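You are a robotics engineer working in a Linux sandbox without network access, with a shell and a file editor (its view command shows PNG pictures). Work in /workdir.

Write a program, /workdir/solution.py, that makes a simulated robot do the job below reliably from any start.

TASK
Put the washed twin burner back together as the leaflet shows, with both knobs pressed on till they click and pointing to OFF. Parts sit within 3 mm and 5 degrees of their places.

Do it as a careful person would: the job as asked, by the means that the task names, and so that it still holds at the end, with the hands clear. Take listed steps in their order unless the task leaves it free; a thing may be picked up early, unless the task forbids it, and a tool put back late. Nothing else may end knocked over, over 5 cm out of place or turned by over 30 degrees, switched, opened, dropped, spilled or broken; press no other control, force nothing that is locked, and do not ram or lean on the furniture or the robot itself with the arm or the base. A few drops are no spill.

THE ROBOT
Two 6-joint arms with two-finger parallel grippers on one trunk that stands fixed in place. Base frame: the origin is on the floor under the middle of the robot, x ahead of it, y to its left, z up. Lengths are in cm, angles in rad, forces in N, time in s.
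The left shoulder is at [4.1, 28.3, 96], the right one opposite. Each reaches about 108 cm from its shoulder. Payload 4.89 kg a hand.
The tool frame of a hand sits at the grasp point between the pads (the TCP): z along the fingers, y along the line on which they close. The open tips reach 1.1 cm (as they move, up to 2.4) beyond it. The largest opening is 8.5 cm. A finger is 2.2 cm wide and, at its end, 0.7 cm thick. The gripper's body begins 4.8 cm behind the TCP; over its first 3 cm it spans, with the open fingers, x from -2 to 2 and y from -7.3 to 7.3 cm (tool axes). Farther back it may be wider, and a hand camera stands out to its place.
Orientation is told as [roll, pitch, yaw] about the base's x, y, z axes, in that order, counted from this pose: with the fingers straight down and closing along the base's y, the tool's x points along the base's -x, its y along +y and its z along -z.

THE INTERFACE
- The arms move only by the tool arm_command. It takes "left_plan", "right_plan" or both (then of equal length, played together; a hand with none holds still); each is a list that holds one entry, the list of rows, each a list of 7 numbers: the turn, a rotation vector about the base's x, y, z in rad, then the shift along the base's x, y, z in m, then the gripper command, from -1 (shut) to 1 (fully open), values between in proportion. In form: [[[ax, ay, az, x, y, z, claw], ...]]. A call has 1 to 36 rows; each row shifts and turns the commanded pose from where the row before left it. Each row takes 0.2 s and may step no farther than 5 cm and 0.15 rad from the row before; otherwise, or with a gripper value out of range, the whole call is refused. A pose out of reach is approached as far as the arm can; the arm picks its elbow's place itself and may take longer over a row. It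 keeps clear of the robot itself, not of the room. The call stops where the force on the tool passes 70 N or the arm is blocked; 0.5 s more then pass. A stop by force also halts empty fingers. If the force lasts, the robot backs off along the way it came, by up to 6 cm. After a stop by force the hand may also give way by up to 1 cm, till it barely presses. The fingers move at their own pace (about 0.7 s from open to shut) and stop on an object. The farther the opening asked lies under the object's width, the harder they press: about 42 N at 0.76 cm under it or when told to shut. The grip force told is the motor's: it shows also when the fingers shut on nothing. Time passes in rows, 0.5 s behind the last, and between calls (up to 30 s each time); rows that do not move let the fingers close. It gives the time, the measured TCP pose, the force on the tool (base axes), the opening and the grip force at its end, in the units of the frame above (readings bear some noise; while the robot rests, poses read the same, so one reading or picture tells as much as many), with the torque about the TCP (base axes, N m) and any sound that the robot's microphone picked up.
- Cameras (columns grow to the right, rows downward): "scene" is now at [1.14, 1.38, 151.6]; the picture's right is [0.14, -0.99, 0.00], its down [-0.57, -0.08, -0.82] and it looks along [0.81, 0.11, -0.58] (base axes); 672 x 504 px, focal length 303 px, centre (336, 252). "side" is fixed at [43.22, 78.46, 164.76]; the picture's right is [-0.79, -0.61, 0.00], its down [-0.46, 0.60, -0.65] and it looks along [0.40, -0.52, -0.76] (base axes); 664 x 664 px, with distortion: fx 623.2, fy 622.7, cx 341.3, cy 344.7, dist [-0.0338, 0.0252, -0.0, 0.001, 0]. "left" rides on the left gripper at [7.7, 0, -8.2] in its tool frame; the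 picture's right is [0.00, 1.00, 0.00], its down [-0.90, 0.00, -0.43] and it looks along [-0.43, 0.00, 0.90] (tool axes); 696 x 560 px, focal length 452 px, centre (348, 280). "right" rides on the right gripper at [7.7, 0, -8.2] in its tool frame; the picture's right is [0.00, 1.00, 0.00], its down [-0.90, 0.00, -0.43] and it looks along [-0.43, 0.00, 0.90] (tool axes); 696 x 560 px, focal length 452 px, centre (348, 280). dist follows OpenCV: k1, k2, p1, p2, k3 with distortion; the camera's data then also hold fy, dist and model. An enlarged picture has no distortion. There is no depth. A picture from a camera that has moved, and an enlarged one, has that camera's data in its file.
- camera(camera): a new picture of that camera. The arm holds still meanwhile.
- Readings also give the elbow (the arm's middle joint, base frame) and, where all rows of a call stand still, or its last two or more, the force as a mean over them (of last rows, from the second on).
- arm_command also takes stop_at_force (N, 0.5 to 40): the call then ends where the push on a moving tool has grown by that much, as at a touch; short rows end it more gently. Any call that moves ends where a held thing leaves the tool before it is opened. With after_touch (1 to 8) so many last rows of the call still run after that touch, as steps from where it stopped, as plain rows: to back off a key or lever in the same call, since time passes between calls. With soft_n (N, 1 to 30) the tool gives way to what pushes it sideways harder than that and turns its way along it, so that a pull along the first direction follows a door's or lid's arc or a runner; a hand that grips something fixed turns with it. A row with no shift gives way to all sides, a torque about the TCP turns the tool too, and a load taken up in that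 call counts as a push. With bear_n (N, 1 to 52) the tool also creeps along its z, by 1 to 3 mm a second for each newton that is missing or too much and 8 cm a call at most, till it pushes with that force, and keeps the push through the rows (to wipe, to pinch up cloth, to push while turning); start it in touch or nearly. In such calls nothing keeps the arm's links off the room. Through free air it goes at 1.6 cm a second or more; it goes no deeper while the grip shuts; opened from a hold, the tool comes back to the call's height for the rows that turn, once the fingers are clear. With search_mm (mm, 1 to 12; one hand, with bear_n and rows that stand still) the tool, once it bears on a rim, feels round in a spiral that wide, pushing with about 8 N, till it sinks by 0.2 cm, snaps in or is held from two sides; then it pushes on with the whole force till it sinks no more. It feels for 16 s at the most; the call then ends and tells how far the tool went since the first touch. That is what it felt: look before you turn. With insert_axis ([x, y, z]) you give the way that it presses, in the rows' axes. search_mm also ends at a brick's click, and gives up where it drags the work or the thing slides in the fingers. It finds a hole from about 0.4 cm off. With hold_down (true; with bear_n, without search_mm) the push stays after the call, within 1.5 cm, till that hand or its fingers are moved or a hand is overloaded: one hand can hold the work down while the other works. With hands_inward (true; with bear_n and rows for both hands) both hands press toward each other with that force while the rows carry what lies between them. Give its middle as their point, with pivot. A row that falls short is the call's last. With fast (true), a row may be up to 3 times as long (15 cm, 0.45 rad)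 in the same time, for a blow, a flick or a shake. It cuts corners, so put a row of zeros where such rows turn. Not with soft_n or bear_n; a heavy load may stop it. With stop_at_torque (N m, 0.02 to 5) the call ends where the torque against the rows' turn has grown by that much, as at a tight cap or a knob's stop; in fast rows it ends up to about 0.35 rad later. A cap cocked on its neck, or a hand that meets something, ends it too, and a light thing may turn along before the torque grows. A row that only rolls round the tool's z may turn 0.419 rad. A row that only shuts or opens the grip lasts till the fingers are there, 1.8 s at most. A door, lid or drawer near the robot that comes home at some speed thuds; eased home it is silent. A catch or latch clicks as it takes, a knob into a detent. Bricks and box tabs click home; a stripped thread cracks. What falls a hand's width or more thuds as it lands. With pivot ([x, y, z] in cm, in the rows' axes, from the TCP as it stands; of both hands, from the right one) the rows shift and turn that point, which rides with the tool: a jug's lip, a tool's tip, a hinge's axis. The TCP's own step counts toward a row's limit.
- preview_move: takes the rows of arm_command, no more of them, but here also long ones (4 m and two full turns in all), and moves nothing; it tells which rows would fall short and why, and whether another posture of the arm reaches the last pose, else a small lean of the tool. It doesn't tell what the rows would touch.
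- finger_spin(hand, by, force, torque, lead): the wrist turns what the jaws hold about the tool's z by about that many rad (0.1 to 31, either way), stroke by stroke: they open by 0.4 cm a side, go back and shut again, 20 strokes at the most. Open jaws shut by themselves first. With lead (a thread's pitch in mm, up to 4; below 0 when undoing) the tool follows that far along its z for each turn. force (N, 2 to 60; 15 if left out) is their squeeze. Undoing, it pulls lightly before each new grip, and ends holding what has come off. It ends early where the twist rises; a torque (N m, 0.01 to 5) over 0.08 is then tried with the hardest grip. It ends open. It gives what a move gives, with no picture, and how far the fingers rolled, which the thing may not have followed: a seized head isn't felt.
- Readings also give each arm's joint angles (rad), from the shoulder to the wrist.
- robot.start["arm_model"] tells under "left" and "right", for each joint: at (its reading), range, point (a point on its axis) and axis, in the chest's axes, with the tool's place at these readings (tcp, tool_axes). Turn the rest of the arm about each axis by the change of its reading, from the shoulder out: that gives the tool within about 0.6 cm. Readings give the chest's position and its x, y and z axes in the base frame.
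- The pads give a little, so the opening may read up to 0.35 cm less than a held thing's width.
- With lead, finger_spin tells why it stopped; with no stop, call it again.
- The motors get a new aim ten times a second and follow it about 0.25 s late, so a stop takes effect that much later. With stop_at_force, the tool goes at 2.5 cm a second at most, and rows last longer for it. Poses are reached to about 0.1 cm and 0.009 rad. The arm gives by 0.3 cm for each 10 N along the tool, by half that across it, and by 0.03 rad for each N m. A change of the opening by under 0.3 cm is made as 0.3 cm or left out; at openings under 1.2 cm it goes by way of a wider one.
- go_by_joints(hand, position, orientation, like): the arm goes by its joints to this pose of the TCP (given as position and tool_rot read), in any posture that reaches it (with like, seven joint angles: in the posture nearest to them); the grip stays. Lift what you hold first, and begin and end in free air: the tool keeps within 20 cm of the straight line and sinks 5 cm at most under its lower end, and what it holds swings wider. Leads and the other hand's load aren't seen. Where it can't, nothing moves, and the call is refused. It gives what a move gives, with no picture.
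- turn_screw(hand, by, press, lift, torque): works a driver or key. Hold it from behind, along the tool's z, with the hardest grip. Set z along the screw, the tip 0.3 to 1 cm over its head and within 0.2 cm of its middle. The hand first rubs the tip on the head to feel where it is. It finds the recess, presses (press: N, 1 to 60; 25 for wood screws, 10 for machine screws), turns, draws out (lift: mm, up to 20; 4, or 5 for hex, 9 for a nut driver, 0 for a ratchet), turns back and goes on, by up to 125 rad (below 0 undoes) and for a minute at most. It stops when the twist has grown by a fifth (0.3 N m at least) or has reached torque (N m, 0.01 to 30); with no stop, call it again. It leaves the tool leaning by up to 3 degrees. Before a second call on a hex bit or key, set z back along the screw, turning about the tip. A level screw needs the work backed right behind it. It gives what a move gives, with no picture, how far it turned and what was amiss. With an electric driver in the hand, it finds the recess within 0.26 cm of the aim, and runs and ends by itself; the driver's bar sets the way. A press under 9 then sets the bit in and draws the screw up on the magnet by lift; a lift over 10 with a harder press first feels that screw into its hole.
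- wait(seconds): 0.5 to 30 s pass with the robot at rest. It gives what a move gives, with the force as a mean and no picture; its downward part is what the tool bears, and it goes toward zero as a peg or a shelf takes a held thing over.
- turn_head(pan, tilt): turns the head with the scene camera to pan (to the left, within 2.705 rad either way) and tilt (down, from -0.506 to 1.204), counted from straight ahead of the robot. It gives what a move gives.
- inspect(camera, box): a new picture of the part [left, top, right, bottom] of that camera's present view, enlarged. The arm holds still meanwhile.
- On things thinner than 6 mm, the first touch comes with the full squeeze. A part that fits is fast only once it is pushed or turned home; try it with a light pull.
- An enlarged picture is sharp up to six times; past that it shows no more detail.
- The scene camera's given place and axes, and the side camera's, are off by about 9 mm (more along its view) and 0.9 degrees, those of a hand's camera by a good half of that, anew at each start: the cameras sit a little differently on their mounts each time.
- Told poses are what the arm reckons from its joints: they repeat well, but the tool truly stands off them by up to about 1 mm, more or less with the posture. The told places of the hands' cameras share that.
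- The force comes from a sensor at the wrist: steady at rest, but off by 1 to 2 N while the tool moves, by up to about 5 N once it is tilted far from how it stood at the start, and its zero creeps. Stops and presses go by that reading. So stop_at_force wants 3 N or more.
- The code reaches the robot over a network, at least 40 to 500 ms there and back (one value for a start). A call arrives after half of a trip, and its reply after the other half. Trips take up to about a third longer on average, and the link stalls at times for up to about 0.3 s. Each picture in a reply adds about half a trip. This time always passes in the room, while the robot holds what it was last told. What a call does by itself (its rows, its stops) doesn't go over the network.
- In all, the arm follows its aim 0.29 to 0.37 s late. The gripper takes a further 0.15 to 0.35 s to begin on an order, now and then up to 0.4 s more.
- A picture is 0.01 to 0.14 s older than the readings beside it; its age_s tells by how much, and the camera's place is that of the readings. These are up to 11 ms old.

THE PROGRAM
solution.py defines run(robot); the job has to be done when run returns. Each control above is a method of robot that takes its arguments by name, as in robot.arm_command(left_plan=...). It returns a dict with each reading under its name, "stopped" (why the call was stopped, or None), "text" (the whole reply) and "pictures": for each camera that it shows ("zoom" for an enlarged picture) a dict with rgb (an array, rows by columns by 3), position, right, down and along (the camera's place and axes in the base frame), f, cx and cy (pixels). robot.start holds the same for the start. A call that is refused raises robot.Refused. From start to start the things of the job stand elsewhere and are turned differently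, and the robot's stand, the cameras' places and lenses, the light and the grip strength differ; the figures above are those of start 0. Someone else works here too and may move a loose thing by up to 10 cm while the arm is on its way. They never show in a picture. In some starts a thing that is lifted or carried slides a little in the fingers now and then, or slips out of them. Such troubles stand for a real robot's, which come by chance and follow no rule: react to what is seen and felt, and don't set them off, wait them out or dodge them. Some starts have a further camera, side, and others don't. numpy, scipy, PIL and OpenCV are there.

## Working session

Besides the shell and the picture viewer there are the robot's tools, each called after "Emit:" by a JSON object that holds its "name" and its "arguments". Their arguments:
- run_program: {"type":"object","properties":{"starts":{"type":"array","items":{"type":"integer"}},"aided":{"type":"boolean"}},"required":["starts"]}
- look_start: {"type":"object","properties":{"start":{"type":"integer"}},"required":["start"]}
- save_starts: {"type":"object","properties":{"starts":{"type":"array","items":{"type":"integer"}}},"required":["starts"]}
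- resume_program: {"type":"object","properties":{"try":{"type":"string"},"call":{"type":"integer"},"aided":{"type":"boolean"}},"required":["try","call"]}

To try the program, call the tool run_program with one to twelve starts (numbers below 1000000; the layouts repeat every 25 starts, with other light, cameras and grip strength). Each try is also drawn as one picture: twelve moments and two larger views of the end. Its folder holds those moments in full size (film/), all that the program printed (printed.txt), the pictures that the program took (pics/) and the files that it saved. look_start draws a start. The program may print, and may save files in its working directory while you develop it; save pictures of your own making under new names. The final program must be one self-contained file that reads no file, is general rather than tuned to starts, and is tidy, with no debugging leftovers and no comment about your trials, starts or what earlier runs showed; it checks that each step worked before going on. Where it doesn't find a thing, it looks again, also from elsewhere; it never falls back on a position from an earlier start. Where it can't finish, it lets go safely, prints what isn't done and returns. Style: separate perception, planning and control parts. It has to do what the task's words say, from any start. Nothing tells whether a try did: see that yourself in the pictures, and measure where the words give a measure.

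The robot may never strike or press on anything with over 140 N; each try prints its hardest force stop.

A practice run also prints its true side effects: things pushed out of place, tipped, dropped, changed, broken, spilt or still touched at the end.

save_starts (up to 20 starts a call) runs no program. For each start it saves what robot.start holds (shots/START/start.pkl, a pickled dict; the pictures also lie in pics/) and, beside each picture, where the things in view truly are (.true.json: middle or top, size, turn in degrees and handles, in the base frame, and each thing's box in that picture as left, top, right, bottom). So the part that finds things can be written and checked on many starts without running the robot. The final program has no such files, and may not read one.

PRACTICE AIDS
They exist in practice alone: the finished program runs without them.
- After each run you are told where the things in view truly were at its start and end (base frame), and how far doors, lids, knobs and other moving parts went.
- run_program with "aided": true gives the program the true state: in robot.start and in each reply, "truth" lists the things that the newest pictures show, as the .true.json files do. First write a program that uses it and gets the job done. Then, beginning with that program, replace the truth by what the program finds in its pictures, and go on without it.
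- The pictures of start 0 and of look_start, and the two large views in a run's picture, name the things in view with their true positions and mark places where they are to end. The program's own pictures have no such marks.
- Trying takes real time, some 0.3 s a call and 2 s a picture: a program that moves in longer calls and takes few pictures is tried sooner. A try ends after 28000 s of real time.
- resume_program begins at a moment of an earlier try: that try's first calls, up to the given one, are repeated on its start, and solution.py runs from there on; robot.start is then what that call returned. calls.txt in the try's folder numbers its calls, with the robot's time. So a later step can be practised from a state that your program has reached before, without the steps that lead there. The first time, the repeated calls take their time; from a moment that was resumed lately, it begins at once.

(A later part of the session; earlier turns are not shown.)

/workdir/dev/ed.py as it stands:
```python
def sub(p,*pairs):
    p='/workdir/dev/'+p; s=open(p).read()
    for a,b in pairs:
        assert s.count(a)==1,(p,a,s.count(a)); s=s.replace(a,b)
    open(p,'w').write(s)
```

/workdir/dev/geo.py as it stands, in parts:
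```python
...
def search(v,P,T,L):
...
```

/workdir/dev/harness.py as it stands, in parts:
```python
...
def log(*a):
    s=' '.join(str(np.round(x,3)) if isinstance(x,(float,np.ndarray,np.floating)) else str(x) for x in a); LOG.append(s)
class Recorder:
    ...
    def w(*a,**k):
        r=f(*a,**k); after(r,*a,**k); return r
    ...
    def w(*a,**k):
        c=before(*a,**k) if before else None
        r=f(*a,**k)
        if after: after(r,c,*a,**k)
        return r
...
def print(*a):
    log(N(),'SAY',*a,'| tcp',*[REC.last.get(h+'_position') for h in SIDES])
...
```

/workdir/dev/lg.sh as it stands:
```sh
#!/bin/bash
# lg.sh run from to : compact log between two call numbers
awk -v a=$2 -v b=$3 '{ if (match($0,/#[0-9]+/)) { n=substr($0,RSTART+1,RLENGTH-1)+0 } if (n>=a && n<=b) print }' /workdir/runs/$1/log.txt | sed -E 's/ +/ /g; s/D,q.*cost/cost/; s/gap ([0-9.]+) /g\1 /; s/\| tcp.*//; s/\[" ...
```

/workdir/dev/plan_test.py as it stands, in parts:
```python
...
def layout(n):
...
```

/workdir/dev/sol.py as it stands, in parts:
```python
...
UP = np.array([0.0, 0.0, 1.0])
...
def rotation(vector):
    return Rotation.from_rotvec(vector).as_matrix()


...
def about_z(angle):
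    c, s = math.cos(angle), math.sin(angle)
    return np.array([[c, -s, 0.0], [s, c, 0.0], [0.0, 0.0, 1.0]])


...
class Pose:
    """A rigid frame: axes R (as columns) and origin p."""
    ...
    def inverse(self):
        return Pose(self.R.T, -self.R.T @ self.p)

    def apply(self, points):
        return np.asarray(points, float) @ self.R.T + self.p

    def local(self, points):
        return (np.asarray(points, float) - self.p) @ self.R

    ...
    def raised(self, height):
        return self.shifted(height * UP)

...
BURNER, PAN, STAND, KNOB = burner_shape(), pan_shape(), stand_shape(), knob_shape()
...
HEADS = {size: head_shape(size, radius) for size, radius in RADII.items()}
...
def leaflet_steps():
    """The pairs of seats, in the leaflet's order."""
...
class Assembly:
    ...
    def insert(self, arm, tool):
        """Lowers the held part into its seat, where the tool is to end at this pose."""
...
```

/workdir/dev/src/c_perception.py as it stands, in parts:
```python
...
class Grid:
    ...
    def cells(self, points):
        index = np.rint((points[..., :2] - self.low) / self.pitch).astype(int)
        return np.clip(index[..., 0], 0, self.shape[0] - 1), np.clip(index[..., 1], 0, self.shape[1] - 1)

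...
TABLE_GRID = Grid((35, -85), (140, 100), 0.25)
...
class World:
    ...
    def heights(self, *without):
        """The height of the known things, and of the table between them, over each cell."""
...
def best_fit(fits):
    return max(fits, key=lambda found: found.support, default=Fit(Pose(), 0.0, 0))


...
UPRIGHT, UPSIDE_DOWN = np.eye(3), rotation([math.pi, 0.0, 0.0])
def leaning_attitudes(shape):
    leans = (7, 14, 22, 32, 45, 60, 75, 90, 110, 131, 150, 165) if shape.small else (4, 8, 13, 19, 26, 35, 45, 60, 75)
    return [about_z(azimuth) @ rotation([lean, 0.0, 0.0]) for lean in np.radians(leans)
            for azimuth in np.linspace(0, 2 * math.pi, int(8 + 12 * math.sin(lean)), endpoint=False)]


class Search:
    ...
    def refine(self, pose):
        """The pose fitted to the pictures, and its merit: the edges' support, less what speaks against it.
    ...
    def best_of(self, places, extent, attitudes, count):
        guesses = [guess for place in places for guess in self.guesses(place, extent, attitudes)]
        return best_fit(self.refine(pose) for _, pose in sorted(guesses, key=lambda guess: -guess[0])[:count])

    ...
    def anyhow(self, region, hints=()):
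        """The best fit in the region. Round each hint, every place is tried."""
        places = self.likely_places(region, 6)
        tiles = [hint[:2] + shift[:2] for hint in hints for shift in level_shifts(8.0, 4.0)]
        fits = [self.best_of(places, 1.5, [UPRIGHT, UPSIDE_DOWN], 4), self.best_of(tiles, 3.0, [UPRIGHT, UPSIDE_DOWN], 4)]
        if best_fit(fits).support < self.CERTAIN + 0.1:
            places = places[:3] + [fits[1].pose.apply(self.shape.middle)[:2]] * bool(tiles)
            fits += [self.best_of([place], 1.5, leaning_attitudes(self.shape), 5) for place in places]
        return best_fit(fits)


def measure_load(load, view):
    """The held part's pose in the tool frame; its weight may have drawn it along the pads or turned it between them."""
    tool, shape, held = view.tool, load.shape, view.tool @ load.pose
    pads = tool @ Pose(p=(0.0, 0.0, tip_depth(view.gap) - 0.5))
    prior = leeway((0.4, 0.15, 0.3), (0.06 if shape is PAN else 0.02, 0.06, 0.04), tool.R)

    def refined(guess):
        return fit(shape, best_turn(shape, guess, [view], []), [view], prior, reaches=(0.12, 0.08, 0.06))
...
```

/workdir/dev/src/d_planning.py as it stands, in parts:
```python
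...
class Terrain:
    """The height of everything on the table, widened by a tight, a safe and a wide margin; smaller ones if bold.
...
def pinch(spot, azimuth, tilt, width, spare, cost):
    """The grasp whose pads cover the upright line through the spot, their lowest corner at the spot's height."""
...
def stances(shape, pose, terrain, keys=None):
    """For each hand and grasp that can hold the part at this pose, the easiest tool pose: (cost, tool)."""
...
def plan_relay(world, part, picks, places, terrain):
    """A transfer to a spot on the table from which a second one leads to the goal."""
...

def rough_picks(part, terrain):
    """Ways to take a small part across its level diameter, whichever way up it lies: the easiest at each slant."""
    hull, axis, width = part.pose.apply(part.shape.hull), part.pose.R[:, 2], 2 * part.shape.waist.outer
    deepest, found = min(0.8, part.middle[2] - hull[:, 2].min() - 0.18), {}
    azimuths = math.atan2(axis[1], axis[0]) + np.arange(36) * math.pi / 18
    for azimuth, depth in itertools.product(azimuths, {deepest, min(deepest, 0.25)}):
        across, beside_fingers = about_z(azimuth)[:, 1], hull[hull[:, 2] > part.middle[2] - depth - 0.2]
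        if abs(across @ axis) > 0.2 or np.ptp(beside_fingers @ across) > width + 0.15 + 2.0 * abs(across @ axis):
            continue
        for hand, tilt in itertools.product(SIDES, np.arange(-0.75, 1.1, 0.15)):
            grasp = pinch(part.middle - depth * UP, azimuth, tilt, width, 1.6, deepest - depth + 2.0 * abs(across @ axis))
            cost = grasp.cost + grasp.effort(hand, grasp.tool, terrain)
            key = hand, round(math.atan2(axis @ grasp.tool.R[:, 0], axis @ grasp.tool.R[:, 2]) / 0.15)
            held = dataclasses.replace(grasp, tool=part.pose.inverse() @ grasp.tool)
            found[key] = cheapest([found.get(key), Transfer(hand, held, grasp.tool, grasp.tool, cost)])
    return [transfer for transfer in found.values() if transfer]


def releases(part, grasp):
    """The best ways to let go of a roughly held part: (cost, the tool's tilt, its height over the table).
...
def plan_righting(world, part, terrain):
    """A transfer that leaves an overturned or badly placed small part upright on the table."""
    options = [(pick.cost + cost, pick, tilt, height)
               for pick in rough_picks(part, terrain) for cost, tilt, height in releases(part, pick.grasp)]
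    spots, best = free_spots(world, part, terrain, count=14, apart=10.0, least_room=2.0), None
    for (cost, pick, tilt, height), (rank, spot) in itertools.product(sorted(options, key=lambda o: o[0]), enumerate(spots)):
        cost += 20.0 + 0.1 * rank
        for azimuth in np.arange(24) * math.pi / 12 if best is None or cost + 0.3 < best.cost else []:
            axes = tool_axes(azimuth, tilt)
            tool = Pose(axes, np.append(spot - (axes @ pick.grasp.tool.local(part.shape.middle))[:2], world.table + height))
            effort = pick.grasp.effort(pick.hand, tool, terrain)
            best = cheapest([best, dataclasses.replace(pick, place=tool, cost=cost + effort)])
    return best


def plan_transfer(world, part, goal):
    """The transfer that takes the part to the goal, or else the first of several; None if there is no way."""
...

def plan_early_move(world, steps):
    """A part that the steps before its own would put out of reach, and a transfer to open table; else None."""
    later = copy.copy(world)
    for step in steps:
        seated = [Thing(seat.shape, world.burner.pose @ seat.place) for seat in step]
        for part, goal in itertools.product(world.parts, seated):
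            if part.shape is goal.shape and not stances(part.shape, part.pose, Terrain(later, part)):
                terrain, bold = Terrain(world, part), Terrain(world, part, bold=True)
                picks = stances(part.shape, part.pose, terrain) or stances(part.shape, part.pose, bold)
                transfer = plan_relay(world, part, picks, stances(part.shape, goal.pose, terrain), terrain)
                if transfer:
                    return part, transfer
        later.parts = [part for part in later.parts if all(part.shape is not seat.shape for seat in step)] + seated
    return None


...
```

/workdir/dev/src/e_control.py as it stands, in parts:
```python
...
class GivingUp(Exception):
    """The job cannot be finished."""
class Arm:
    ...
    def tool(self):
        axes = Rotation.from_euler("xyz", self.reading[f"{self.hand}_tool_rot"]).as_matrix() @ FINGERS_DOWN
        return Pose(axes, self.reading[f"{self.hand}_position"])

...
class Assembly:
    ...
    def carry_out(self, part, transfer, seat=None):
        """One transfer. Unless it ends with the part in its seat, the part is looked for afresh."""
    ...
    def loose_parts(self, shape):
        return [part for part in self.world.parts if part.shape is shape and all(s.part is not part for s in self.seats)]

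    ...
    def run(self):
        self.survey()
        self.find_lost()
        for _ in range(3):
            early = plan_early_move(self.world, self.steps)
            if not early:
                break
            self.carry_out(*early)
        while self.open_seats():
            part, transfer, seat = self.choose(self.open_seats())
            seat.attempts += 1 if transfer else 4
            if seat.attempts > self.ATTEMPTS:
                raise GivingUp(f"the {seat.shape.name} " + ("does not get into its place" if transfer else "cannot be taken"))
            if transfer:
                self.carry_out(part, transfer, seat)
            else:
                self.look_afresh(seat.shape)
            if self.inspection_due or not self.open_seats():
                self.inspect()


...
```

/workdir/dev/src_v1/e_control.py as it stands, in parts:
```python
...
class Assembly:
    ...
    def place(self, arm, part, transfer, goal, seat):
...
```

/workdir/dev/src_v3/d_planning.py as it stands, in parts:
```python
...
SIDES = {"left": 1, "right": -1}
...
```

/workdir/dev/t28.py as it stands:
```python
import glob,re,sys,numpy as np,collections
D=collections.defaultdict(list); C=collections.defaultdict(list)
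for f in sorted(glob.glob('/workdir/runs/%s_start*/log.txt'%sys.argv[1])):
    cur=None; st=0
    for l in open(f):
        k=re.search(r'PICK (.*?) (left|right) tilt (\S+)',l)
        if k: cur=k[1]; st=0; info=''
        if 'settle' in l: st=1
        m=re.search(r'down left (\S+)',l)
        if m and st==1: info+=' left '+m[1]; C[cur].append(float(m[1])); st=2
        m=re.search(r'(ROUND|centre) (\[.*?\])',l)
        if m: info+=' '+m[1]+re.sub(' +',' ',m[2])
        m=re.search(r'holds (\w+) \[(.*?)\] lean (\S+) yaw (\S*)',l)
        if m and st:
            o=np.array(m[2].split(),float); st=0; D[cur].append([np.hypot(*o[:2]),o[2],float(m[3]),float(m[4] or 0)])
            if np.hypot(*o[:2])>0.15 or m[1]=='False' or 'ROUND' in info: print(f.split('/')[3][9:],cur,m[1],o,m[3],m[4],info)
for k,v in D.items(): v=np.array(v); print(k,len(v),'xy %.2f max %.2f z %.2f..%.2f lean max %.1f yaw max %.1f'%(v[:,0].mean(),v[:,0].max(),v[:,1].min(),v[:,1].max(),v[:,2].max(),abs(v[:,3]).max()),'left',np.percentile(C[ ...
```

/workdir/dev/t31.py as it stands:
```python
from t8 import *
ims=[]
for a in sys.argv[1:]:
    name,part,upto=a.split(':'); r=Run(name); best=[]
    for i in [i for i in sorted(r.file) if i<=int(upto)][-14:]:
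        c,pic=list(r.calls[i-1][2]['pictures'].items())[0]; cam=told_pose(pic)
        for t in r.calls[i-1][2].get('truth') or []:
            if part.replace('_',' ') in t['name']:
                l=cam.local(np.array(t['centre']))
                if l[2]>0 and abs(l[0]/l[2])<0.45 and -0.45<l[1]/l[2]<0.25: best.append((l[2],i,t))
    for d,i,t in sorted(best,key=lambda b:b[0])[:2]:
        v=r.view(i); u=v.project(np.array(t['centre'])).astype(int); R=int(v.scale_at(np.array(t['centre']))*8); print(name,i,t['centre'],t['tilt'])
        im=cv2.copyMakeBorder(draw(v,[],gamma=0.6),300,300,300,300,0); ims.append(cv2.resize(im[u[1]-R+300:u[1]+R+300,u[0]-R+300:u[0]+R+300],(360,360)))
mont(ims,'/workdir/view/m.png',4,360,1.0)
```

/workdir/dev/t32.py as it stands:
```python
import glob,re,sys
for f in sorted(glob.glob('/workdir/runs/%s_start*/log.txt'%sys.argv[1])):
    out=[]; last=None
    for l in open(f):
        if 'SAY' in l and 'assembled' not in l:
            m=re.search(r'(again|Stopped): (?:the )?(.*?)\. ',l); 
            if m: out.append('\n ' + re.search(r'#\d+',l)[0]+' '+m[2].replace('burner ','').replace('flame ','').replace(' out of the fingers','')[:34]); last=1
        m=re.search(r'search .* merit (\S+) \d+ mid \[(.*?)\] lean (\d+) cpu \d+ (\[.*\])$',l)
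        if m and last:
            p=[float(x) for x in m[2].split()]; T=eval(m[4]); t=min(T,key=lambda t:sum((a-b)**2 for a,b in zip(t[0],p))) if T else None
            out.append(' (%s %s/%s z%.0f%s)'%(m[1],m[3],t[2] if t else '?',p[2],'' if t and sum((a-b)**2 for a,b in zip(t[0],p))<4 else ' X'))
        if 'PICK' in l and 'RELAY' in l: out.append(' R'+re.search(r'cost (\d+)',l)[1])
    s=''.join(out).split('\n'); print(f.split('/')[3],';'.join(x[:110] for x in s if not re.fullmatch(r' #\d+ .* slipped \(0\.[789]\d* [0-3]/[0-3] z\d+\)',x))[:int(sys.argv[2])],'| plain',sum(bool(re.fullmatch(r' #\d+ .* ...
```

View /workdir/view/m.png

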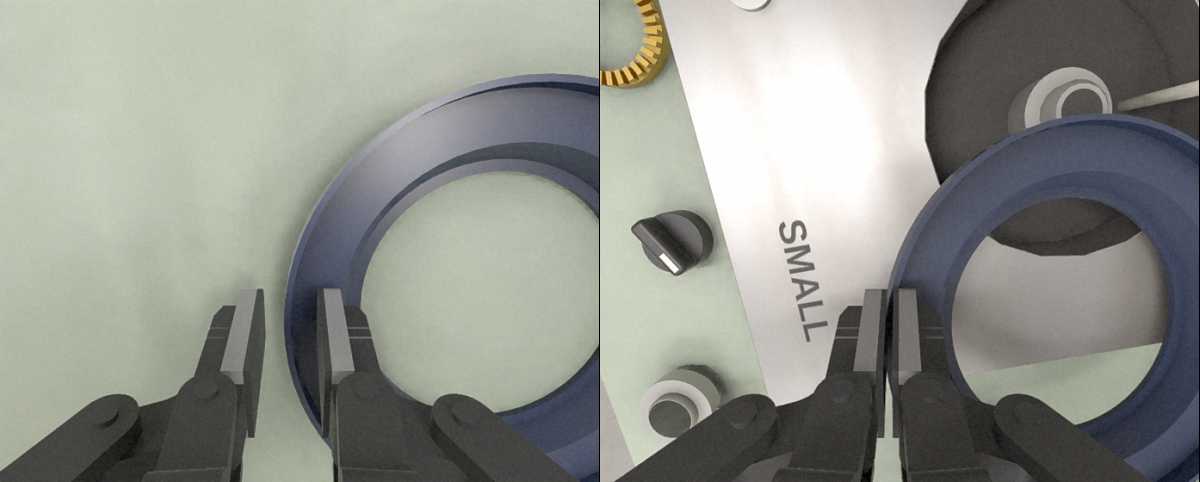

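Emit:
{"name": "run_program", "arguments": {"starts": [60,62,68,70,57,51,53,63], "aided": true}}

```text
start 60: the program ran to its end; ended at 663 s after 263 calls; force stops 0; side effects: none; picture: runs/017_start60/film.png
truly, at the start (base frame, cm): twin burner middle [90.6, 18.6, 78.7], turned 85.0 degrees; drip pan middle [75.2, 56.1, 75.0], turned 39.0 degrees; large burner head middle [67.6, 39.8, 75.4], turned 0.0 degrees; large flame ring middle [70.7, 14.6, 74.6], turned -68.0 degrees; large burner cap middle [91.9, 49.0, 74.7], turned -85.0 degrees; round pan stand middle [99.4, 65.6, 76.4], turned -46.0 degrees; drip pan middle [66.3, -17.0, 75.0], turned 160.0 degrees; small burner head middle [68.3, -0.7, 75.4], turned 150.0 degrees; small flame ring middle [71.2, 24.0, 74.6], turned -169.0 degrees; small burner cap middle [90.2, -8.9, 74.7], turned 171.0 degrees; round pan stand middle [87.8, -24.0, 76.4], turned -175.0 degrees; burner knob middle [71.1, 32.1, 75.4], turned 169.0 degrees; burner knob middle [65.5, 6.9, 75.4], turned 4.0 degrees
truly, at the end (base frame, cm): twin burner middle [90.6, 18.6, 78.7], turned 85.0 degrees; drip pan middle [89.0, 30.0, 80.8], turned 19.0 degrees; large burner head middle [86.1, 7.8, 82.0], turned 85.0 degrees; large flame ring middle [86.9, 7.7, 83.4], turned -57.0 degrees; large burner cap middle [86.9, 7.7, 84.2], turned -94.0 degrees; round pan stand middle [89.0, 30.0, 83.4], turned -95.0 degrees; drip pan middle [87.0, 7.8, 80.8], turned -174.0 degrees; small burner head middle [87.8, 30.1, 82.0], turned 85.0 degrees; small flame ring middle [88.9, 30.0, 83.4], turned 165.0 degrees; small burner cap middle [89.0, 29.9, 84.2], turned 50.0 degrees; round pan stand middle [87.0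, 7.7, 83.4], turned 175.0 degrees; burner knob middle [99.9, 22.3, 82.7], turned 85.0 degrees; burner knob middle [99.1, 13.4, 82.7], turned 84.0 degrees
#262 SAY The burner is assembled. | tcp [86.48, 28.8, 98.48] [52.03, -50.01, 110.01]
calls 263 real 605 cpu 51

start 62: the program ran to its end; ended at 549 s after 222 calls; force stops 0; side effects: none; picture: runs/017_start62/film.png
truly, at the start (base frame, cm): twin burner middle [92.0, 10.8, 78.7], turned 89.0 degrees; drip pan middle [73.2, 57.4, 75.0], turned 34.0 degrees; large burner head middle [72.6, 24.8, 75.4], turned -85.0 degrees; large flame ring middle [71.3, 12.1, 74.6], turned 101.0 degrees; large burner cap middle [83.6, 38.1, 74.7], turned -90.0 degrees; round pan stand middle [100.1, 48.4, 76.4], turned 85.0 degrees; drip pan middle [69.3, -29.4, 75.0], turned -179.0 degrees; small burner head middle [69.4, -6.1, 75.4], turned 149.0 degrees; small flame ring middle [71.8, 4.3, 74.6], turned 93.0 degrees; small burner cap middle [64.1, 10.8, 74.7], turned 92.0 degrees; round pan stand middle [91.7, -27.5, 76.4], turned 109.0 degrees; burner knob middle [64.2, 17.0, 75.4], turned -178.0 degrees; burner knob middle [73.2, -18.0, 75.4], turned 23.0 degrees
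truly, at the end (base frame, cm): twin burner middle [92.0, 10.8, 78.7], turned 89.0 degrees; drip pan middle [89.4, 22.0, 80.8], turned 7.0 degrees; large burner head middle [88.4, -0.4, 82.0], turned 89.0 degrees; large flame ring middle [89.2, -0.5, 83.4], turned -25.0 degrees; large burner cap middle [83.6, 38.1, 74.7], turned -90.0 degrees; round pan stand middle [100.1, 48.4, 76.4], turned 85.0 degrees; drip pan middle [89.1, -0.4, 80.8], turned 143.0 degrees; small burner head middle [88.3, 22.0, 82.0], turned 89.0 degrees; small flame ring middle [66.7, 14.1, 74.6], turned 175.0 degrees; small burner cap middle [63.8, 10.6, 74.8], turned 91.0 degrees; round pan stand middle [91.7, -27.5, 76.4], turned 109.0 degrees; burner knob middle [63.7, 17.4, 75.4], turned -179.0 degrees; burner knob middle [73.2, -18.0, 75.4], turned 23.0 degrees
#221 SAY Stopped: the small flame ring cannot be taken. Not in place: small flame ring, large burner cap, smal
calls 222 real 513 cpu 87

start 68: the program ran to its end; ended at 652 s after 287 calls; force stops 0; side effects: none; picture: runs/017_start68/film.png
truly, at the start (base frame, cm): twin burner middle [88.7, 10.7, 78.7], turned 87.0 degrees; drip pan middle [69.6, 44.3, 75.0], turned -84.0 degrees; large burner head middle [66.8, 29.7, 75.4], turned -144.0 degrees; large flame ring middle [67.4, 1.5, 74.6], turned 140.0 degrees; large burner cap middle [101.1, 40.2, 74.7], turned -27.0 degrees; round pan stand middle [91.0, 56.1, 76.4], turned 163.0 degrees; drip pan middle [75.2, -39.2, 75.0], turned 132.0 degrees; small burner head middle [68.8, -8.9, 75.4], turned 177.0 degrees; small flame ring middle [64.8, 11.8, 74.6], turned -167.0 degrees; small burner cap middle [88.3, -16.9, 74.7], turned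 -85.0 degrees; round pan stand middle [100.9, -34.7, 76.4], turned -41.0 degrees; burner knob middle [71.4, 20.1, 75.4], turned -83.0 degrees; burner knob middle [77.5, -17.3, 75.4], turned 37.0 degrees
truly, at the end (base frame, cm): twin burner middle [88.7, 10.7, 78.7], turned 87.0 degrees; drip pan middle [86.6, 22.0, 80.8], turned -102.0 degrees; large burner head middle [84.6, -0.3, 82.0], turned 86.0 degrees; large flame ring middle [85.4, -0.3, 83.4], turned -45.0 degrees; large burner cap middle [85.5, -0.4, 84.2], turned -80.0 degrees; round pan stand middle [86.5, 22.0, 83.4], turned -93.0 degrees; drip pan middle [85.3, -0.3, 80.8], turned 142.0 degrees; small burner head middle [85.5, 22.1, 82.0], turned 87.0 degrees; small flame ring middle [86.5, 22.0, 83.4], turned -83.0 degrees; small burner cap middle [86.6, 22.1, 84.2], turned -135.0 degrees; round pan stand middle [85.4, -0.4, 83.4], turned -3.0 degrees; burner knob middle [97.3, 5.7, 82.7], turned 87.0 degrees; burner knob middle [97.8, 14.6, 82.7], turned 87.0 degrees
#286 SAY The burner is assembled. | tcp [85.91, 20.2, 98.43] [52.02, -49.9, 110.02]
calls 287 real 610 cpu 58

start 70: the program ran to its end; ended at 651 s after 281 calls; force stops 0; side effects: none; picture: runs/017_start70/film.png
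truly, at the start (base frame, cm): twin burner middle [86.6, 15.0, 78.7], turned -90.0 degrees; drip pan middle [75.0, 56.1, 75.0], turned 162.0 degrees; large burner head middle [68.8, 40.9, 75.4], turned -169.0 degrees; large flame ring middle [68.8, 11.4, 74.6], turned 93.0 degrees; large burner cap middle [104.8, 27.6, 74.7], turned 11.0 degrees; round pan stand middle [96.9, 59.9, 76.4], turned 100.0 degrees; drip pan middle [69.0, -20.3, 75.0], turned -62.0 degrees; small burner head middle [65.3, -4.7, 75.4], turned 10.0 degrees; small flame ring middle [65.7, 18.7, 74.6], turned 9.0 degrees; small burner cap middle [84.9, -15.6, 74.7], turned -104.0 degrees; round pan stand middle [92.4, -29.6, 76.4], turned -80.0 degrees; burner knob middle [67.8, 29.6, 75.4], turned -105.0 degrees; burner knob middle [69.6, 3.3, 75.4], turned -66.0 degrees
truly, at the end (base frame, cm): twin burner middle [86.6, 15.0, 78.7], turned -90.0 degrees; drip pan middle [89.3, 26.2, 80.8], turned 142.0 degrees; large burner head middle [90.1, 26.2, 82.0], turned -90.0 degrees; large flame ring middle [89.3, 26.2, 83.4], turned 171.0 degrees; large burner cap middle [89.3, 26.2, 84.2], turned -55.0 degrees; round pan stand middle [89.4, 26.1, 83.4], turned 180.0 degrees; drip pan middle [89.3, 3.7, 80.8], turned -9.0 degrees; small burner head middle [90.5, 3.8, 82.0], turned -90.0 degrees; small flame ring middle [89.3, 3.8, 83.4], turned -163.0 degrees; small burner cap middle [89.2, 3.8, 84.2], turned -169.0 degrees; round pan stand middle [89.3, 3.8, 83.4], turned -90.0 degrees; burner knob middle [77.7, 19.4, 82.7], turned -90.0 degrees; burner knob middle [77.7, 10.5, 82.7], turned -90.0 degrees
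#280 SAY The burner is assembled. | tcp [80.33, 8.78, 98.54] [52.07, -49.96, 109.93]
calls 281 real 586 cpu 51

start 57: the program ran to its end; ended at 698 s after 273 calls; force stops 0; side effects: none; picture: runs/017_start57/film.png
truly, at the start (base frame, cm): twin burner middle [92.5, 13.2, 78.7], turned -89.0 degrees; drip pan middle [84.0, 61.0, 75.0], turned -179.0 degrees; large burner head middle [73.2, 30.6, 75.4], turned 6.0 degrees; large flame ring middle [72.6, 10.5, 74.6], turned -90.0 degrees; large burner cap middle [96.8, 41.8, 74.7], turned -114.0 degrees; round pan stand middle [109.8, 57.8, 76.4], turned 72.0 degrees; drip pan middle [79.0, -29.2, 75.0], turned -111.0 degrees; small burner head middle [74.6, -13.1, 75.4], turned -16.0 degrees; small flame ring middle [67.9, 18.6, 74.6], turned -76.0 degrees; small burner cap middle [84.8, -15.1, 74.7], turned -85.0 degrees; round pan stand middle [105.2, -22.0, 76.4], turned 4.0 degrees; burner knob middle [75.4, 20.9, 75.4], turned 139.0 degrees; burner knob middle [74.9, 3.2, 75.4], turned -90.0 degrees
truly, at the end (base frame, cm): twin burner middle [92.5, 13.2, 78.7], turned -89.0 degrees; drip pan middle [95.0, 24.4, 80.8], turned -171.0 degrees; large burner head middle [95.9, 24.4, 82.0], turned -89.0 degrees; large flame ring middle [95.0, 24.4, 83.4], turned -104.0 degrees; large burner cap middle [95.0, 24.4, 84.2], turned -115.0 degrees; round pan stand middle [95.0, 24.4, 83.4], turned 91.0 degrees; drip pan middle [95.4, 2.0, 80.8], turned 150.0 degrees; small burner head middle [96.5, 2.0, 82.0], turned -90.0 degrees; small flame ring middle [95.3, 2.0, 83.4], turned 70.0 degrees; small burner cap middle [95.4, 2.1, 84.2], turned -154.0 degrees; round pan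 stand middle [95.4, 2.1, 83.4], turned 0.0 degrees; burner knob middle [83.5, 17.5, 82.7], turned -90.0 degrees; burner knob middle [83.6, 8.6, 82.7], turned -89.0 degrees
#272 SAY The burner is assembled. | tcp [81.23, 7.75, 98.56] [51.97, -50.07, 110.05]
calls 273 real 613 cpu 45

start 51: the program ran to its end; ended at 772 s after 307 calls; force stops 0; side effects: none; picture: runs/017_start51/film.png
truly, at the start (base frame, cm): twin burner middle [91.1, 20.1, 78.7], turned -88.0 degrees; drip pan middle [71.4, 57.5, 75.0], turned -142.0 degrees; large burner head middle [70.1, 39.5, 75.4], turned 1.0 degrees; large flame ring middle [72.6, 15.5, 74.6], turned -90.0 degrees; large burner cap middle [88.0, 50.9, 74.7], turned -99.0 degrees; round pan stand middle [102.0, 53.6, 76.4], turned -90.0 degrees; drip pan middle [72.0, -19.8, 75.0], turned 68.0 degrees; small burner head middle [69.9, -3.1, 75.4], turned -174.0 degrees; small flame ring middle [73.4, 24.6, 74.6], turned -81.0 degrees; small burner cap middle [87.7, -7.8, 74.7], turned -120.0 degrees; round pan stand middle [104.4, -21.2, 76.4], turned -109.0 degrees; burner knob middle [74.0, 31.8, 75.4], turned -116.0 degrees; burner knob middle [69.4, 5.3, 75.4], turned -66.0 degrees
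truly, at the end (base frame, cm): twin burner middle [91.1, 20.1, 78.7], turned -88.0 degrees; drip pan middle [93.5, 31.4, 80.8], turned -159.0 degrees; large burner head middle [94.3, 31.5, 82.0], turned -88.0 degrees; large flame ring middle [93.5, 31.4, 83.4], turned 153.0 degrees; large burner cap middle [93.5, 31.5, 84.2], turned -75.0 degrees; round pan stand middle [93.4, 31.4, 83.4], turned -88.0 degrees; drip pan middle [94.2, 8.9, 80.8], turned 148.0 degrees; small burner head middle [95.3, 9.1, 82.0], turned -88.0 degrees; small flame ring middle [94.1, 9.0, 83.4], turned 171.0 degrees; small burner cap middle [94.0, 9.0, 84.2], turned -171.0 degrees; round pan stand middle [94.1, 9.1, 83.4], turned -88.0 degrees; burner knob middle [82.3, 15.4, 82.7], turned -88.0 degrees; burner knob middle [82.1, 24.4, 82.7], turned -88.0 degrees
#306 SAY The burner is assembled. | tcp [82.68, 14.48, 98.5] [52.03, -50.05, 109.98]
calls 307 real 680 cpu 67

start 53: the program ran to its end; ended at 724 s after 290 calls; force stops 0; side effects: none; picture: runs/017_start53/film.png
truly, at the start (base frame, cm): twin burner middle [91.3, 14.0, 78.7], turned -90.0 degrees; drip pan middle [69.4, 53.4, 75.0], turned -176.0 degrees; large burner head middle [65.4, 33.1, 75.4], turned -141.0 degrees; large flame ring middle [73.0, 11.8, 74.6], turned 126.0 degrees; large burner cap middle [83.7, 43.1, 74.7], turned -95.0 degrees; round pan stand middle [100.6, 51.4, 76.4], turned 155.0 degrees; drip pan middle [74.5, -22.8, 75.0], turned -143.0 degrees; small burner head middle [69.5, -1.7, 75.4], turned 175.0 degrees; small flame ring middle [63.8, 14.5, 74.6], turned -179.0 degrees; small burner cap middle [90.5, -29.7, 74.7], turned -35.0 degrees; round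 pan stand middle [104.6, -22.0, 76.4], turned -83.0 degrees; burner knob middle [74.2, 25.5, 75.4], turned -2.0 degrees; burner knob middle [65.0, 6.4, 75.4], turned 70.0 degrees
truly, at the end (base frame, cm): twin burner middle [91.3, 14.0, 78.7], turned -90.0 degrees; drip pan middle [94.0, 25.1, 80.8], turned 176.0 degrees; large burner head middle [94.8, 25.2, 82.0], turned -90.0 degrees; large flame ring middle [94.0, 25.2, 83.4], turned 10.0 degrees; large burner cap middle [94.0, 25.3, 84.2], turned -31.0 degrees; round pan stand middle [93.9, 25.1, 83.4], turned 91.0 degrees; drip pan middle [94.0, 2.8, 80.8], turned -88.0 degrees; small burner head middle [95.2, 2.8, 82.0], turned -90.0 degrees; small flame ring middle [94.1, 2.8, 83.4], turned -37.0 degrees; small burner cap middle [94.0, 2.7, 84.2], turned -92.0 degrees; round pan stand middle [94.1, 2.8, 83.4], turned -90.0 degrees; burner knob middle [82.4, 18.4, 82.7], turned -90.0 degrees; burner knob middle [82.4, 9.5, 82.7], turned -89.0 degrees
#289 SAY The burner is assembled. | tcp [80.8, 9.88, 98.5] [52.03, -50.11, 110.02]
calls 290 real 638 cpu 48

start 63: the program ran to its end; ended at 636 s after 276 calls; force stops 0; side effects: none; picture: runs/017_start63/film.png
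truly, at the start (base frame, cm): twin burner middle [87.7, 5.7, 78.7], turned -93.0 degrees; drip pan middle [74.6, 48.9, 75.0], turned -144.0 degrees; large burner head middle [67.9, 30.8, 75.4], turned -5.0 degrees; large flame ring middle [65.4, 1.2, 74.6], turned -80.0 degrees; large burner cap middle [91.8, 35.0, 74.7], turned -82.0 degrees; round pan stand middle [98.8, 50.8, 76.4], turned -13.0 degrees; drip pan middle [72.6, -32.4, 75.0], turned -96.0 degrees; small burner head middle [69.3, -18.7, 75.4], turned 173.0 degrees; small flame ring middle [65.8, 9.5, 74.6], turned -75.0 degrees; small burner cap middle [87.6, -22.0, 74.7], turned -5.0 degrees; round pan stand middle [94.3, -37.7, 76.4], turned 114.0 degrees; burner knob middle [69.1, 16.4, 75.4], turned -136.0 degrees; burner knob middle [67.7, -10.1, 75.4], turned -64.0 degrees
truly, at the end (base frame, cm): twin burner middle [87.7, 5.7, 78.7], turned -93.0 degrees; drip pan middle [91.0, 16.8, 80.8], turned -163.0 degrees; large burner head middle [91.8, 16.7, 82.0], turned -93.0 degrees; large flame ring middle [91.0, 16.8, 83.4], turned 98.0 degrees; large burner cap middle [91.0, 16.8, 84.2], turned -75.0 degrees; round pan stand middle [91.0, 16.7, 83.4], turned 87.0 degrees; drip pan middle [89.9, -5.7, 80.8], turned -110.0 degrees; small burner head middle [91.0, -5.7, 82.0], turned -93.0 degrees; small flame ring middle [89.8, -5.6, 83.4], turned 97.0 degrees; small burner cap middle [89.8, -5.6, 84.2], turned -40.0 degrees; round pan stand middle [89.8, -5.7, 83.4], turned 87.0 degrees; burner knob middle [79.1, 10.6, 82.7], turned -93.0 degrees; burner knob middle [78.6, 1.7, 82.7], turned -93.0 degrees
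#275 SAY The burner is assembled. | tcp [77.79, 0.86, 98.57] [52.11, -49.95, 110.05]
calls 276 real 563 cpu 47
```

```bash
cd /workdir/dev; python3 t32.py 017 600; python3 t28.py 017 | tail -9; ./lg.sh 017_start62 125 230 170 | grep -v "review" | head -40; python3 t31.py 017_start62:small_flame:200
```

```text
017_start51 ; #122 small ring has moved (0.99 0/0 z75); #190 pan stand slipped (0.86 0/0 z74 X); #205 pan stand slipped (0.84 0/0 z74 X) | plain 0
017_start53 ; #64 drip pan slipped (1.0 0/0 z75) | plain 0
017_start57  | plain 0
017_start60  | plain 0
017_start62 ; #149 small ring slipped (0.96 0/0 z75) (0.91 180/0 z75) (0.94 0/0 z75) (0.91 180/0 z75) (0.88 180/0 z75); #221 small ring cannot be taken | plain 1
017_start63  | plain 0
017_start68  R6 | plain 0
017_start70  R7 | plain 0
drip pan 16 xy 0.06 max 0.13 z -0.02..0.16 lean max 0.9 yaw max 0.0 left [0.   0.02 0.06 0.09]
large burner head 8 xy 0.03 max 0.05 z 0.03..0.19 lean max 0.5 yaw max 0.4 left [0.04 0.07 0.09 0.09]
small burner head 8 xy 0.04 max 0.09 z 0.04..0.15 lean max 1.0 yaw max 0.5 left [0.03 0.09 0.12 0.14]
large flame ring 8 xy 0.04 max 0.11 z 0.09..0.15 lean max 0.7 yaw max 0.0 left [0.08 0.1  0.13 0.13]
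small flame ring 7 xy 0.05 max 0.08 z 0.06..0.13 lean max 1.2 yaw max 0.0 left [0.08 0.11 0.12 0.14]
large burner cap 7 xy 0.06 max 0.09 z 0.09..0.21 lean max 1.0 yaw max 0.0 left [0.08 0.1  0.13 0.17]
small burner cap 7 xy 0.08 max 0.10 z -0.00..0.12 lean max 0.5 yaw max 0.0 left [0.08 0.14 0.16 0.21]
pan stand 14 xy 0.06 max 0.15 z -0.02..0.04 lean max 0.5 yaw max 0.4 left [0.04 0.05 0.06 0.09]
knob 14 xy 0.04 max 0.10 z -0.14..-0.00 lean max 1.6 yaw max 2.0 left [0.09 0.18 0.26 1.13]
 #126 down left 0.02 F [-0.1, 0.1, 1.7] 
 #127 locate large ring d [0.007 -0.02 0.036] sup 0.94 225 err [0.05 -0.07 0.17] tilt 0
 #131 load d [0.012 -0.088 0.009 -0.002 -0.004 0.001] sup 0.91 208 g5.81 err [0.08 -0.04 0.23] tilt 0
 #131 locate large head d [-0.033 -0.059 0.032] sup 0.97 225 err [0.04 -0.08 0.13] yaw -0.1 tilt 0
 #131 seat d [-0.031 -0.056 0.]
 #133 load d [-0.005 -0.044 -0.053 0.002 0.004 -0.] sup 0.96 208 g5.81 err [0.09 0. 0.19] tilt 0
 #138 settle n 5 err [0.053 -0.016 -0.014] rot [0.001 0.003 0.001]
 #139 down left 0.13 F [0.8, 0.3, 0.2] 
 #142 holds True [-0.109 -0.023 0.115] lean 0.1 yaw err [0.1 -0.04 0.21] tilt 0
#142 PICK small ring left tilt 0.45 0.45 cost 0.6 at [71.9 4.3 74.]
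 #144 locate small ring d [-0.026 -0.025 0.008] sup 0.93 177 err [0.09 -0.04 0.12] tilt 0
 #146 down left 0.02 F [0.3, -0.5, 2.5] 
 #147 locate small ring d [0.01 0.011 0.023] sup 0.93 174 err [0.1 -0.03 0.14] tilt 0
 #149 STOP
#149 SAY Looking again: the small ring slipped out of the fingers. 
 #157 search small ring merit 0.96 533 mid [66.76 14.11 74.63] lean 0 cpu 6 [([66.7, 14.1, 74.6], 175.0, 0)]
 #157 holds True [0.029 -0.02 0.075] lean 0.4 yaw -0.1 err [0.08 0.01 0.2] yaw 0.2 tilt 0
 #157 holds True [0.03 0.038 0.081] lean 0.3 yaw err [0.12 -0. 0.23] tilt 0
 #182 search small ring merit 0.91 333 mid [66.83 14.14 74.63] lean 180 cpu 1 [([66.7, 14.1, 74.6], 175.0, 0)]
 #189 search small ring merit 0.94 518 mid [66.84 14.1 74.63] lean 0 cpu 6 [([66.7, 14.1, 74.6], 175.0, 0)]
 #214 search small ring merit 0.91 349 mid [66.84 14.14 74.63] lean 180 cpu 1 [([66.7, 14.1, 74.6], 175.0, 0)]
 #221 search small ring merit 0.88 237 mid [66.83 14.13 74.63] lean 180 cpu 2 [([66.7, 14.1, 74.6], 175.0, 0)]
#221 SAY Stopped: the small ring cannot be taken. Not in place: small flame ring, large cap, small burner cap, pan stand, pan stand, knob, knob. 
calls 222 real 513 cpu 87
017_start62 185 [66.7, 14.1, 74.6] 0
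017_start62 189 [66.7, 14.1, 74.6] 0
```

View /workdir/view/m.png

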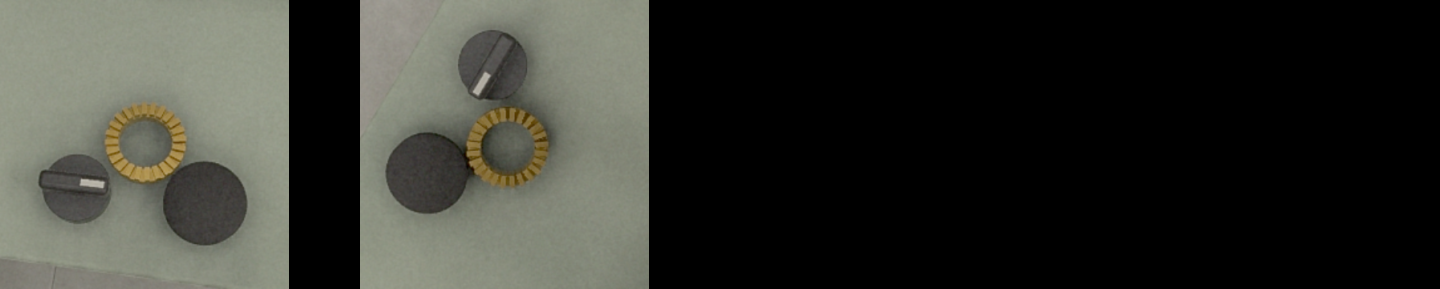

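```bash
cd /workdir/dev; python3 - <<'EOF'
from ed import sub
sub('src/c_perception.py',
('''            fits += [self.best_of([place], 1.5, leaning_attitudes(self.shape), 5) for place in places]
        return best_fit(fits)
''','''            fits += [self.best_of([place], 1.5, leaning_attitudes(self.shape), 5) for place in places]
        return self.right_way_up(best_fit(fits))

    def right_way_up(self, found):
        """The fit or its overturned twin, whichever has more of its outline on edges than off them."""
        if found.support < self.CONVINCING:
            return found
        middle = Pose(p=self.shape.middle)
        twin = self.refine(found.pose @ middle @ Pose(UPSIDE_DOWN) @ middle.inverse())
        return max(found, twin, key=lambda option: option.seen * (option.support - 0.5))
'''))
sub('src/d_planning.py',
('''def plan_early_move(world, steps):
''','''def plan_aside(world, part, goal):
    """A transfer to open table, from where the part can be taken to the goal later."""
    shape, terrain = part.shape, Terrain(world, part)
    picks = stances(shape, part.pose, terrain) or stances(shape, part.pose, Terrain(world, part, bold=True))
    return plan_relay(world, part, picks, stances(shape, goal, terrain), terrain)


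def plan_clearing(world, parts, seats):
    """The nearest loose neighbour of one of these parts, and a transfer that takes it out of the way; else None."""
    goals = {seat.shape: world.burner.pose @ seat.place for seat in seats if not seat.part}
    loose = [other for other in world.parts if all(seat.part is not other for seat in seats)]
    gaps = [(math.dist(part.middle, other.middle) - part.shape.waist.outer - other.shape.waist.outer, other)
            for part in parts for other in loose if other is not part and other.shape in goals]
    for gap, other in sorted(gaps, key=lambda entry: entry[0]):
        transfer = plan_aside(world, other, goals[other.shape]) if gap < 4.0 else None
        if transfer:
            return other, transfer
    return None


def plan_early_move(world, steps):
'''),
('''                terrain, bold = Terrain(world, part), Terrain(world, part, bold=True)
                picks = stances(part.shape, part.pose, terrain) or stances(part.shape, part.pose, bold)
                transfer = plan_relay(world, part, picks, stances(part.shape, goal.pose, terrain), terrain)
''','''                transfer = plan_aside(world, part, goal.pose)
'''))
sub('src/e_control.py',
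('''            seat.attempts += 1 if transfer else 4
            if seat.attempts > self.ATTEMPTS:
                raise GivingUp(f"the {seat.shape.name} " + ("does not get into its place" if transfer else "cannot be taken"))
            if transfer:
                self.carry_out(part, transfer, seat)
            else:
''','''            clearing = None if transfer else plan_clearing(self.world, self.loose_parts(seat.shape), self.seats)
            seat.attempts += 1 if transfer or clearing else 4
            if seat.attempts > self.ATTEMPTS:
                raise GivingUp(f"the {seat.shape.name} " + ("does not get into its place" if transfer else "cannot be taken"))
            if transfer:
                self.carry_out(part, transfer, seat)
            elif clearing:
                self.carry_out(*clearing)
            else:
'''))
EOF
python3 build.py truthlib harness
cat > t40.py <<'EOF'
# random landings of a slipped part: does the planner find a way?
from plan_test import *
from multiprocessing import Pool
np.set_printoptions(precision=1,suppress=True)
def trial(a):
    n,k=a; rng=np.random.default_rng(1000*n+k+SEED); w=layout(n); steps=leaflet_steps(); seats=[s for st in steps for s in st]
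    if len(w.parts)<12: return None
    upto=int(rng.choice([0,1,2,3,4,5,6,7,8,9,10,11],p=np.array([1,1,2,2,2,2,2,2,1,1,2,2])/20))
    for s in seats[:upto]:
        g=w.burner.pose@s.place; p=min([p for p in w.parts if p.shape is s.shape and all(q.part is not p for q in seats)],key=lambda p:np.linalg.norm(p.pose.p-g.p)); p.pose=g; s.part=p
    seat=seats[upto]; goal=w.burner.pose@seat.place; shape=seat.shape
    part=min([p for p in w.parts if p.shape is shape and all(q.part is not p for q in seats)],key=lambda p:np.linalg.norm(p.pose.p-goal.p))
    H=w.heights(part); kind=rng.choice(['up','down','edge','side'],p=[.5,.3,.1,.1]) if shape.small else 'up'
    if kind=='side' and shape is not KNOB: kind='up'
    if kind in('down','edge') and shape is KNOB: kind='side'
    for _ in range(500):
        R=about_z(rng.uniform(0,6.28))@{'up':UPRIGHT,'down':UPSIDE_DOWN,'edge':rotation([math.pi/2,0,0])@about_z(-0.5 if shape in HEADS.values() else 0),'side':rotation([math.radians(131),0,0])}[kind]
        t=rng.uniform(0,1)**2; xy=part.pose.p[:2]*(1-t)+goal.p[:2]*t+rng.normal(0,4,2)
        pose=Pose(R,(*xy,0)); pts=pose.apply(shape.skin); h=H[TABLE_GRID.cells(pts)]
        if h.max()-h.min()<0.1 and w.tabletop[TABLE_GRID.cells(pts)].all() and w.clutter[TABLE_GRID.cells(pts)].max()==0 and h.max()>73.9 and (h.max()<74.1 or abs(h.max()-81)<0.1): break
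    else: return None
    part.pose=pose.raised(h.max()-pts[:,2].min()); moves=0; where='table' if h.max()<75 else 'plate'
    while moves<4:
        tr=plan_transfer(w,part,goal)
        if tr: 
            lean=(tr.place@tr.grasp.tool.inverse()).lean
            if tr.direct or lean<1.2: return (kind,where,'ok' if not moves else 'cleared',n,k,shape.name)
            part.pose=tr.place@tr.grasp.tool.inverse(); moves+=1; continue
        c=plan_clearing(w,[part],seats)
        if not c: break
        c[0].pose=c[1].place@c[1].grasp.tool.inverse(); moves+=1
    return (kind,where,'FAIL',n,k,shape.name,w.burner.pose.local(part.middle),moves,round(w.burner.pose.yaw,1))
SEED=int(sys.argv[2]) if len(sys.argv)>2 else 0
if __name__=='__main__':
    import collections
    R=[r for r in Pool(2).map(trial,[(n,k) for n in range(25) for k in range(int(sys.argv[1]))],1) if r]
    print(sorted(collections.Counter(tuple(map(str,r[:3])) for r in R).items()))
    for r in R:
        if r[2]=='FAIL': print(*r[:2],*r[3:])
EOF
time python3 t40.py 14
```

```text
import 0.41386961936950684
[(('down', 'plate', 'ok'), 6), (('down', 'table', 'FAIL'), 1), (('down', 'table', 'ok'), 55), (('edge', 'plate', 'ok'), 3), (('edge', 'table', 'FAIL'), 1), (('edge', 'table', 'cleared'), 2), (('edge', 'table', 'ok'), 20), (('side', 'plate', 'cleared'), 1), (('side', 'plate', 'ok'), 5), (('side', 'table', 'FAIL'), 1), (('side', 'table', 'cleared'), 3), (('side', 'table', 'ok'), 24), (('up', 'plate', 'ok'), 19), (('up', 'table', 'FAIL'), 3), (('up', 'table', 'ok'), 206)]
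side table 0 5 knob [-22.2 -15.3  -5.2] 0 -1.5
down table 1 11 small burner head [ 19.6 -15.8  -5.8] 0 -1.5
edge table 4 7 small flame ring [ -4.4 -16.6  -4.8] 1 -1.6
up table 20 0 large burner cap [-18.3  16.4  -6. ] 0 -1.6
up table 22 0 small burner cap [30.4 20.1 -6. ] 0 -1.6
up table 23 8 large burner head [-14.8 -15.8  -5.4] 1 -1.6
real	1m23.185s
user	2m35.394s
sys	0m5.583s
```

```bash
cd /workdir/dev; cat > t41.py <<'EOF'
import re,glob,pickle,numpy as np,sys
# real slips so far: where and how the part came to rest
sys.path.insert(0,'/workdir/dev')
n=0
for f in sorted(glob.glob('/workdir/runs/*/log.txt')):
    if f.split('/')[3][:3] in('013',) : continue
    L=open(f).read().split('\n'); 
    for i,l in enumerate(L):
        if 'PICK' in l: pick=l
        if 'slipped' in l and 'SAY' in l:
            m=re.search(r'PICK (.*?) (left|right).* at \[(.*?)\]',pick)
            s=[x for x in L[i:i+12] if ' search ' in x][:1]
            if not m or not s: continue
            p=np.array(m[3].split(),float); t=re.search(r'mid \[(.*?)\] lean (\d+)',s[0]); q=np.array(t[1].split(),float)
            tcp=eval(re.search(r'tcp (.*)',l)[1].replace('] [','],['))[m[2]=='right']
            print(f.split('/')[3],m[1],'| tcp from pick %.0f up %.0f'%(np.linalg.norm(np.array(tcp[:2])-p[:2]),tcp[2]-p[2]),'| landed %.0f away z %.0f lean'%(np.linalg.norm((q-p)[:2]),q[2]),t[2]); n+=1
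print(n)
EOF
python3 t41.py; ls ../runs | cut -c1-3 | uniq -c | tr '\n' ' '
```

```text
010_start18 drip pan | tcp from pick 5 up 5 | landed 6 away z 75 lean 0
010_start18 knob | tcp from pick 5 up 4 | landed 5 away z 75 lean 0
010_start8 drip pan | tcp from pick 5 up 7 | landed 4 away z 75 lean 0
010_start9 drip pan | tcp from pick 5 up 12 | landed 3 away z 75 lean 0
010_start9 drip pan | tcp from pick 11 up 12 | landed 9 away z 75 lean 0
010_start9 large burner cap | tcp from pick 2 up 5 | landed 0 away z 75 lean 0
011_start3 small flame ring | tcp from pick 5 up 5 | landed 1 away z 75 lean 0
011_start3 knob | tcp from pick 9 up 12 | landed 11 away z 76 lean 131
011_start5 large burner cap | tcp from pick 3 up 4 | landed 0 away z 75 lean 0
011_start7 large flame ring | tcp from pick 2 up 6 | landed 0 away z 75 lean 0
012_start15 large burner cap | tcp from pick 0 up 12 | landed 1 away z 75 lean 4
012_start19 large flame ring | tcp from pick 1 up 6 | landed 0 away z 75 lean 0
012_start19 pan stand | tcp from pick 8 up 8 | landed 8 away z 74 lean 0
012_start20 large flame ring | tcp from pick 0 up 11 | landed 0 away z 75 lean 0
012_start21 drip pan | tcp from pick 43 up 15 | landed 40 away z 83 lean 4
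012_start22 small burner cap | tcp from pick 6 up 12 | landed 7 away z 75 lean 0
016_start42 small burner head | tcp from pick 0 up 6 | landed 1 away z 76 lean 0
017_start51 pan stand | tcp from pick 6 up 15 | landed 0 away z 74 lean 0
017_start51 pan stand | tcp from pick 6 up 16 | landed 0 away z 74 lean 0
017_start53 drip pan | tcp from pick 10 up 12 | landed 5 away z 75 lean 0
017_start62 small burner head | tcp from pick 2 up 7 | landed 2 away z 76 lean 0
017_start62 small flame ring | tcp from pick 13 up 12 | landed 11 away z 75 lean 0
22
      1 003       1 004       1 005       1 006       1 007       4 008      12 009       6 010      12 011      12 012       8 013       1 014       4 015       8 016       8 017 
```

```bash
cd /workdir/dev; python3 - <<'EOF'
from ed import sub
sub('src/d_planning.py',
('''        for hand, tilt in itertools.product(SIDES, np.arange(-0.75, 1.1, 0.15)):
            grasp = pinch(part.middle - depth * UP, azimuth, tilt, width, 1.6, deepest - depth + 2.0 * abs(across @ axis))
''','''        for hand, tilt in itertools.product(SIDES, np.arange(-0.75, 1.1, 0.15)):
            grasp = pinch(part.middle - depth * UP, azimuth, tilt, width, spare, deepest - depth + 2.0 * abs(across @ axis))
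'''),
('''def rough_picks(part, terrain):''','''def rough_picks(part, terrain, spare):'''),
('''    options = [(pick.cost + cost, pick, tilt, height)
               for pick in rough_picks(part, terrain) for cost, tilt, height in releases(part, pick.grasp)]
''','''    picks = rough_picks(part, terrain, 1.6) or rough_picks(part, terrain, 0.8)
    options = [(pick.cost + cost, pick, tilt, height) for pick in picks for cost, tilt, height in releases(part, pick.grasp)]
'''))
EOF
python3 build.py truthlib harness; time python3 t40.py 14;  python3 t40.py 14 500
```

```text
import 0.4650568962097168
[(('down', 'plate', 'ok'), 6), (('down', 'table', 'FAIL'), 1), (('down', 'table', 'ok'), 55), (('edge', 'plate', 'ok'), 3), (('edge', 'table', 'FAIL'), 1), (('edge', 'table', 'cleared'), 2), (('edge', 'table', 'ok'), 20), (('side', 'plate', 'cleared'), 1), (('side', 'plate', 'ok'), 5), (('side', 'table', 'cleared'), 4), (('side', 'table', 'ok'), 24), (('up', 'plate', 'ok'), 19), (('up', 'table', 'FAIL'), 3), (('up', 'table', 'ok'), 206)]
down table 1 11 small burner head [ 19.6 -15.8  -5.8] 0 -1.5
edge table 4 7 small flame ring [ -4.4 -16.6  -4.8] 1 -1.6
up table 20 0 large burner cap [-18.3  16.4  -6. ] 0 -1.6
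up table 22 0 small burner cap [30.4 20.1 -6. ] 0 -1.6
up table 23 8 large burner head [-14.8 -15.8  -5.4] 1 -1.6
import 0.4565610885620117
[(('down', 'plate', 'ok'), 13), (('down', 'table', 'FAIL'), 1), (('down', 'table', 'cleared'), 1), (('down', 'table', 'ok'), 47), (('edge', 'plate', 'ok'), 3), (('edge', 'table', 'FAIL'), 4), (('edge', 'table', 'ok'), 15), (('side', 'table', 'FAIL'), 1), (('side', 'table', 'cleared'), 6), (('side', 'table', 'ok'), 28), (('up', 'plate', 'ok'), 17), (('up', 'table', 'ok'), 214)]
side table 0 5 knob [ -9.9 -15.3  -5.2] 0 -1.5
edge table 1 10 large burner cap [-26.4  -0.4  -4.1] 1 -1.5
edge table 6 11 large burner cap [25.6 10.5 -4.1] 0 1.7
edge table 7 4 small burner cap [27.1 -3.2 -4.8] 0 -1.6
edge table 14 9 large flame ring [ -2.  -15.7  -4.1] 0 -1.4
down table 20 0 large burner cap [-14.6  16.1  -6.6] 0 -1.6
real	1m21.984s
user	2m34.188s
sys	0m5.653s
```

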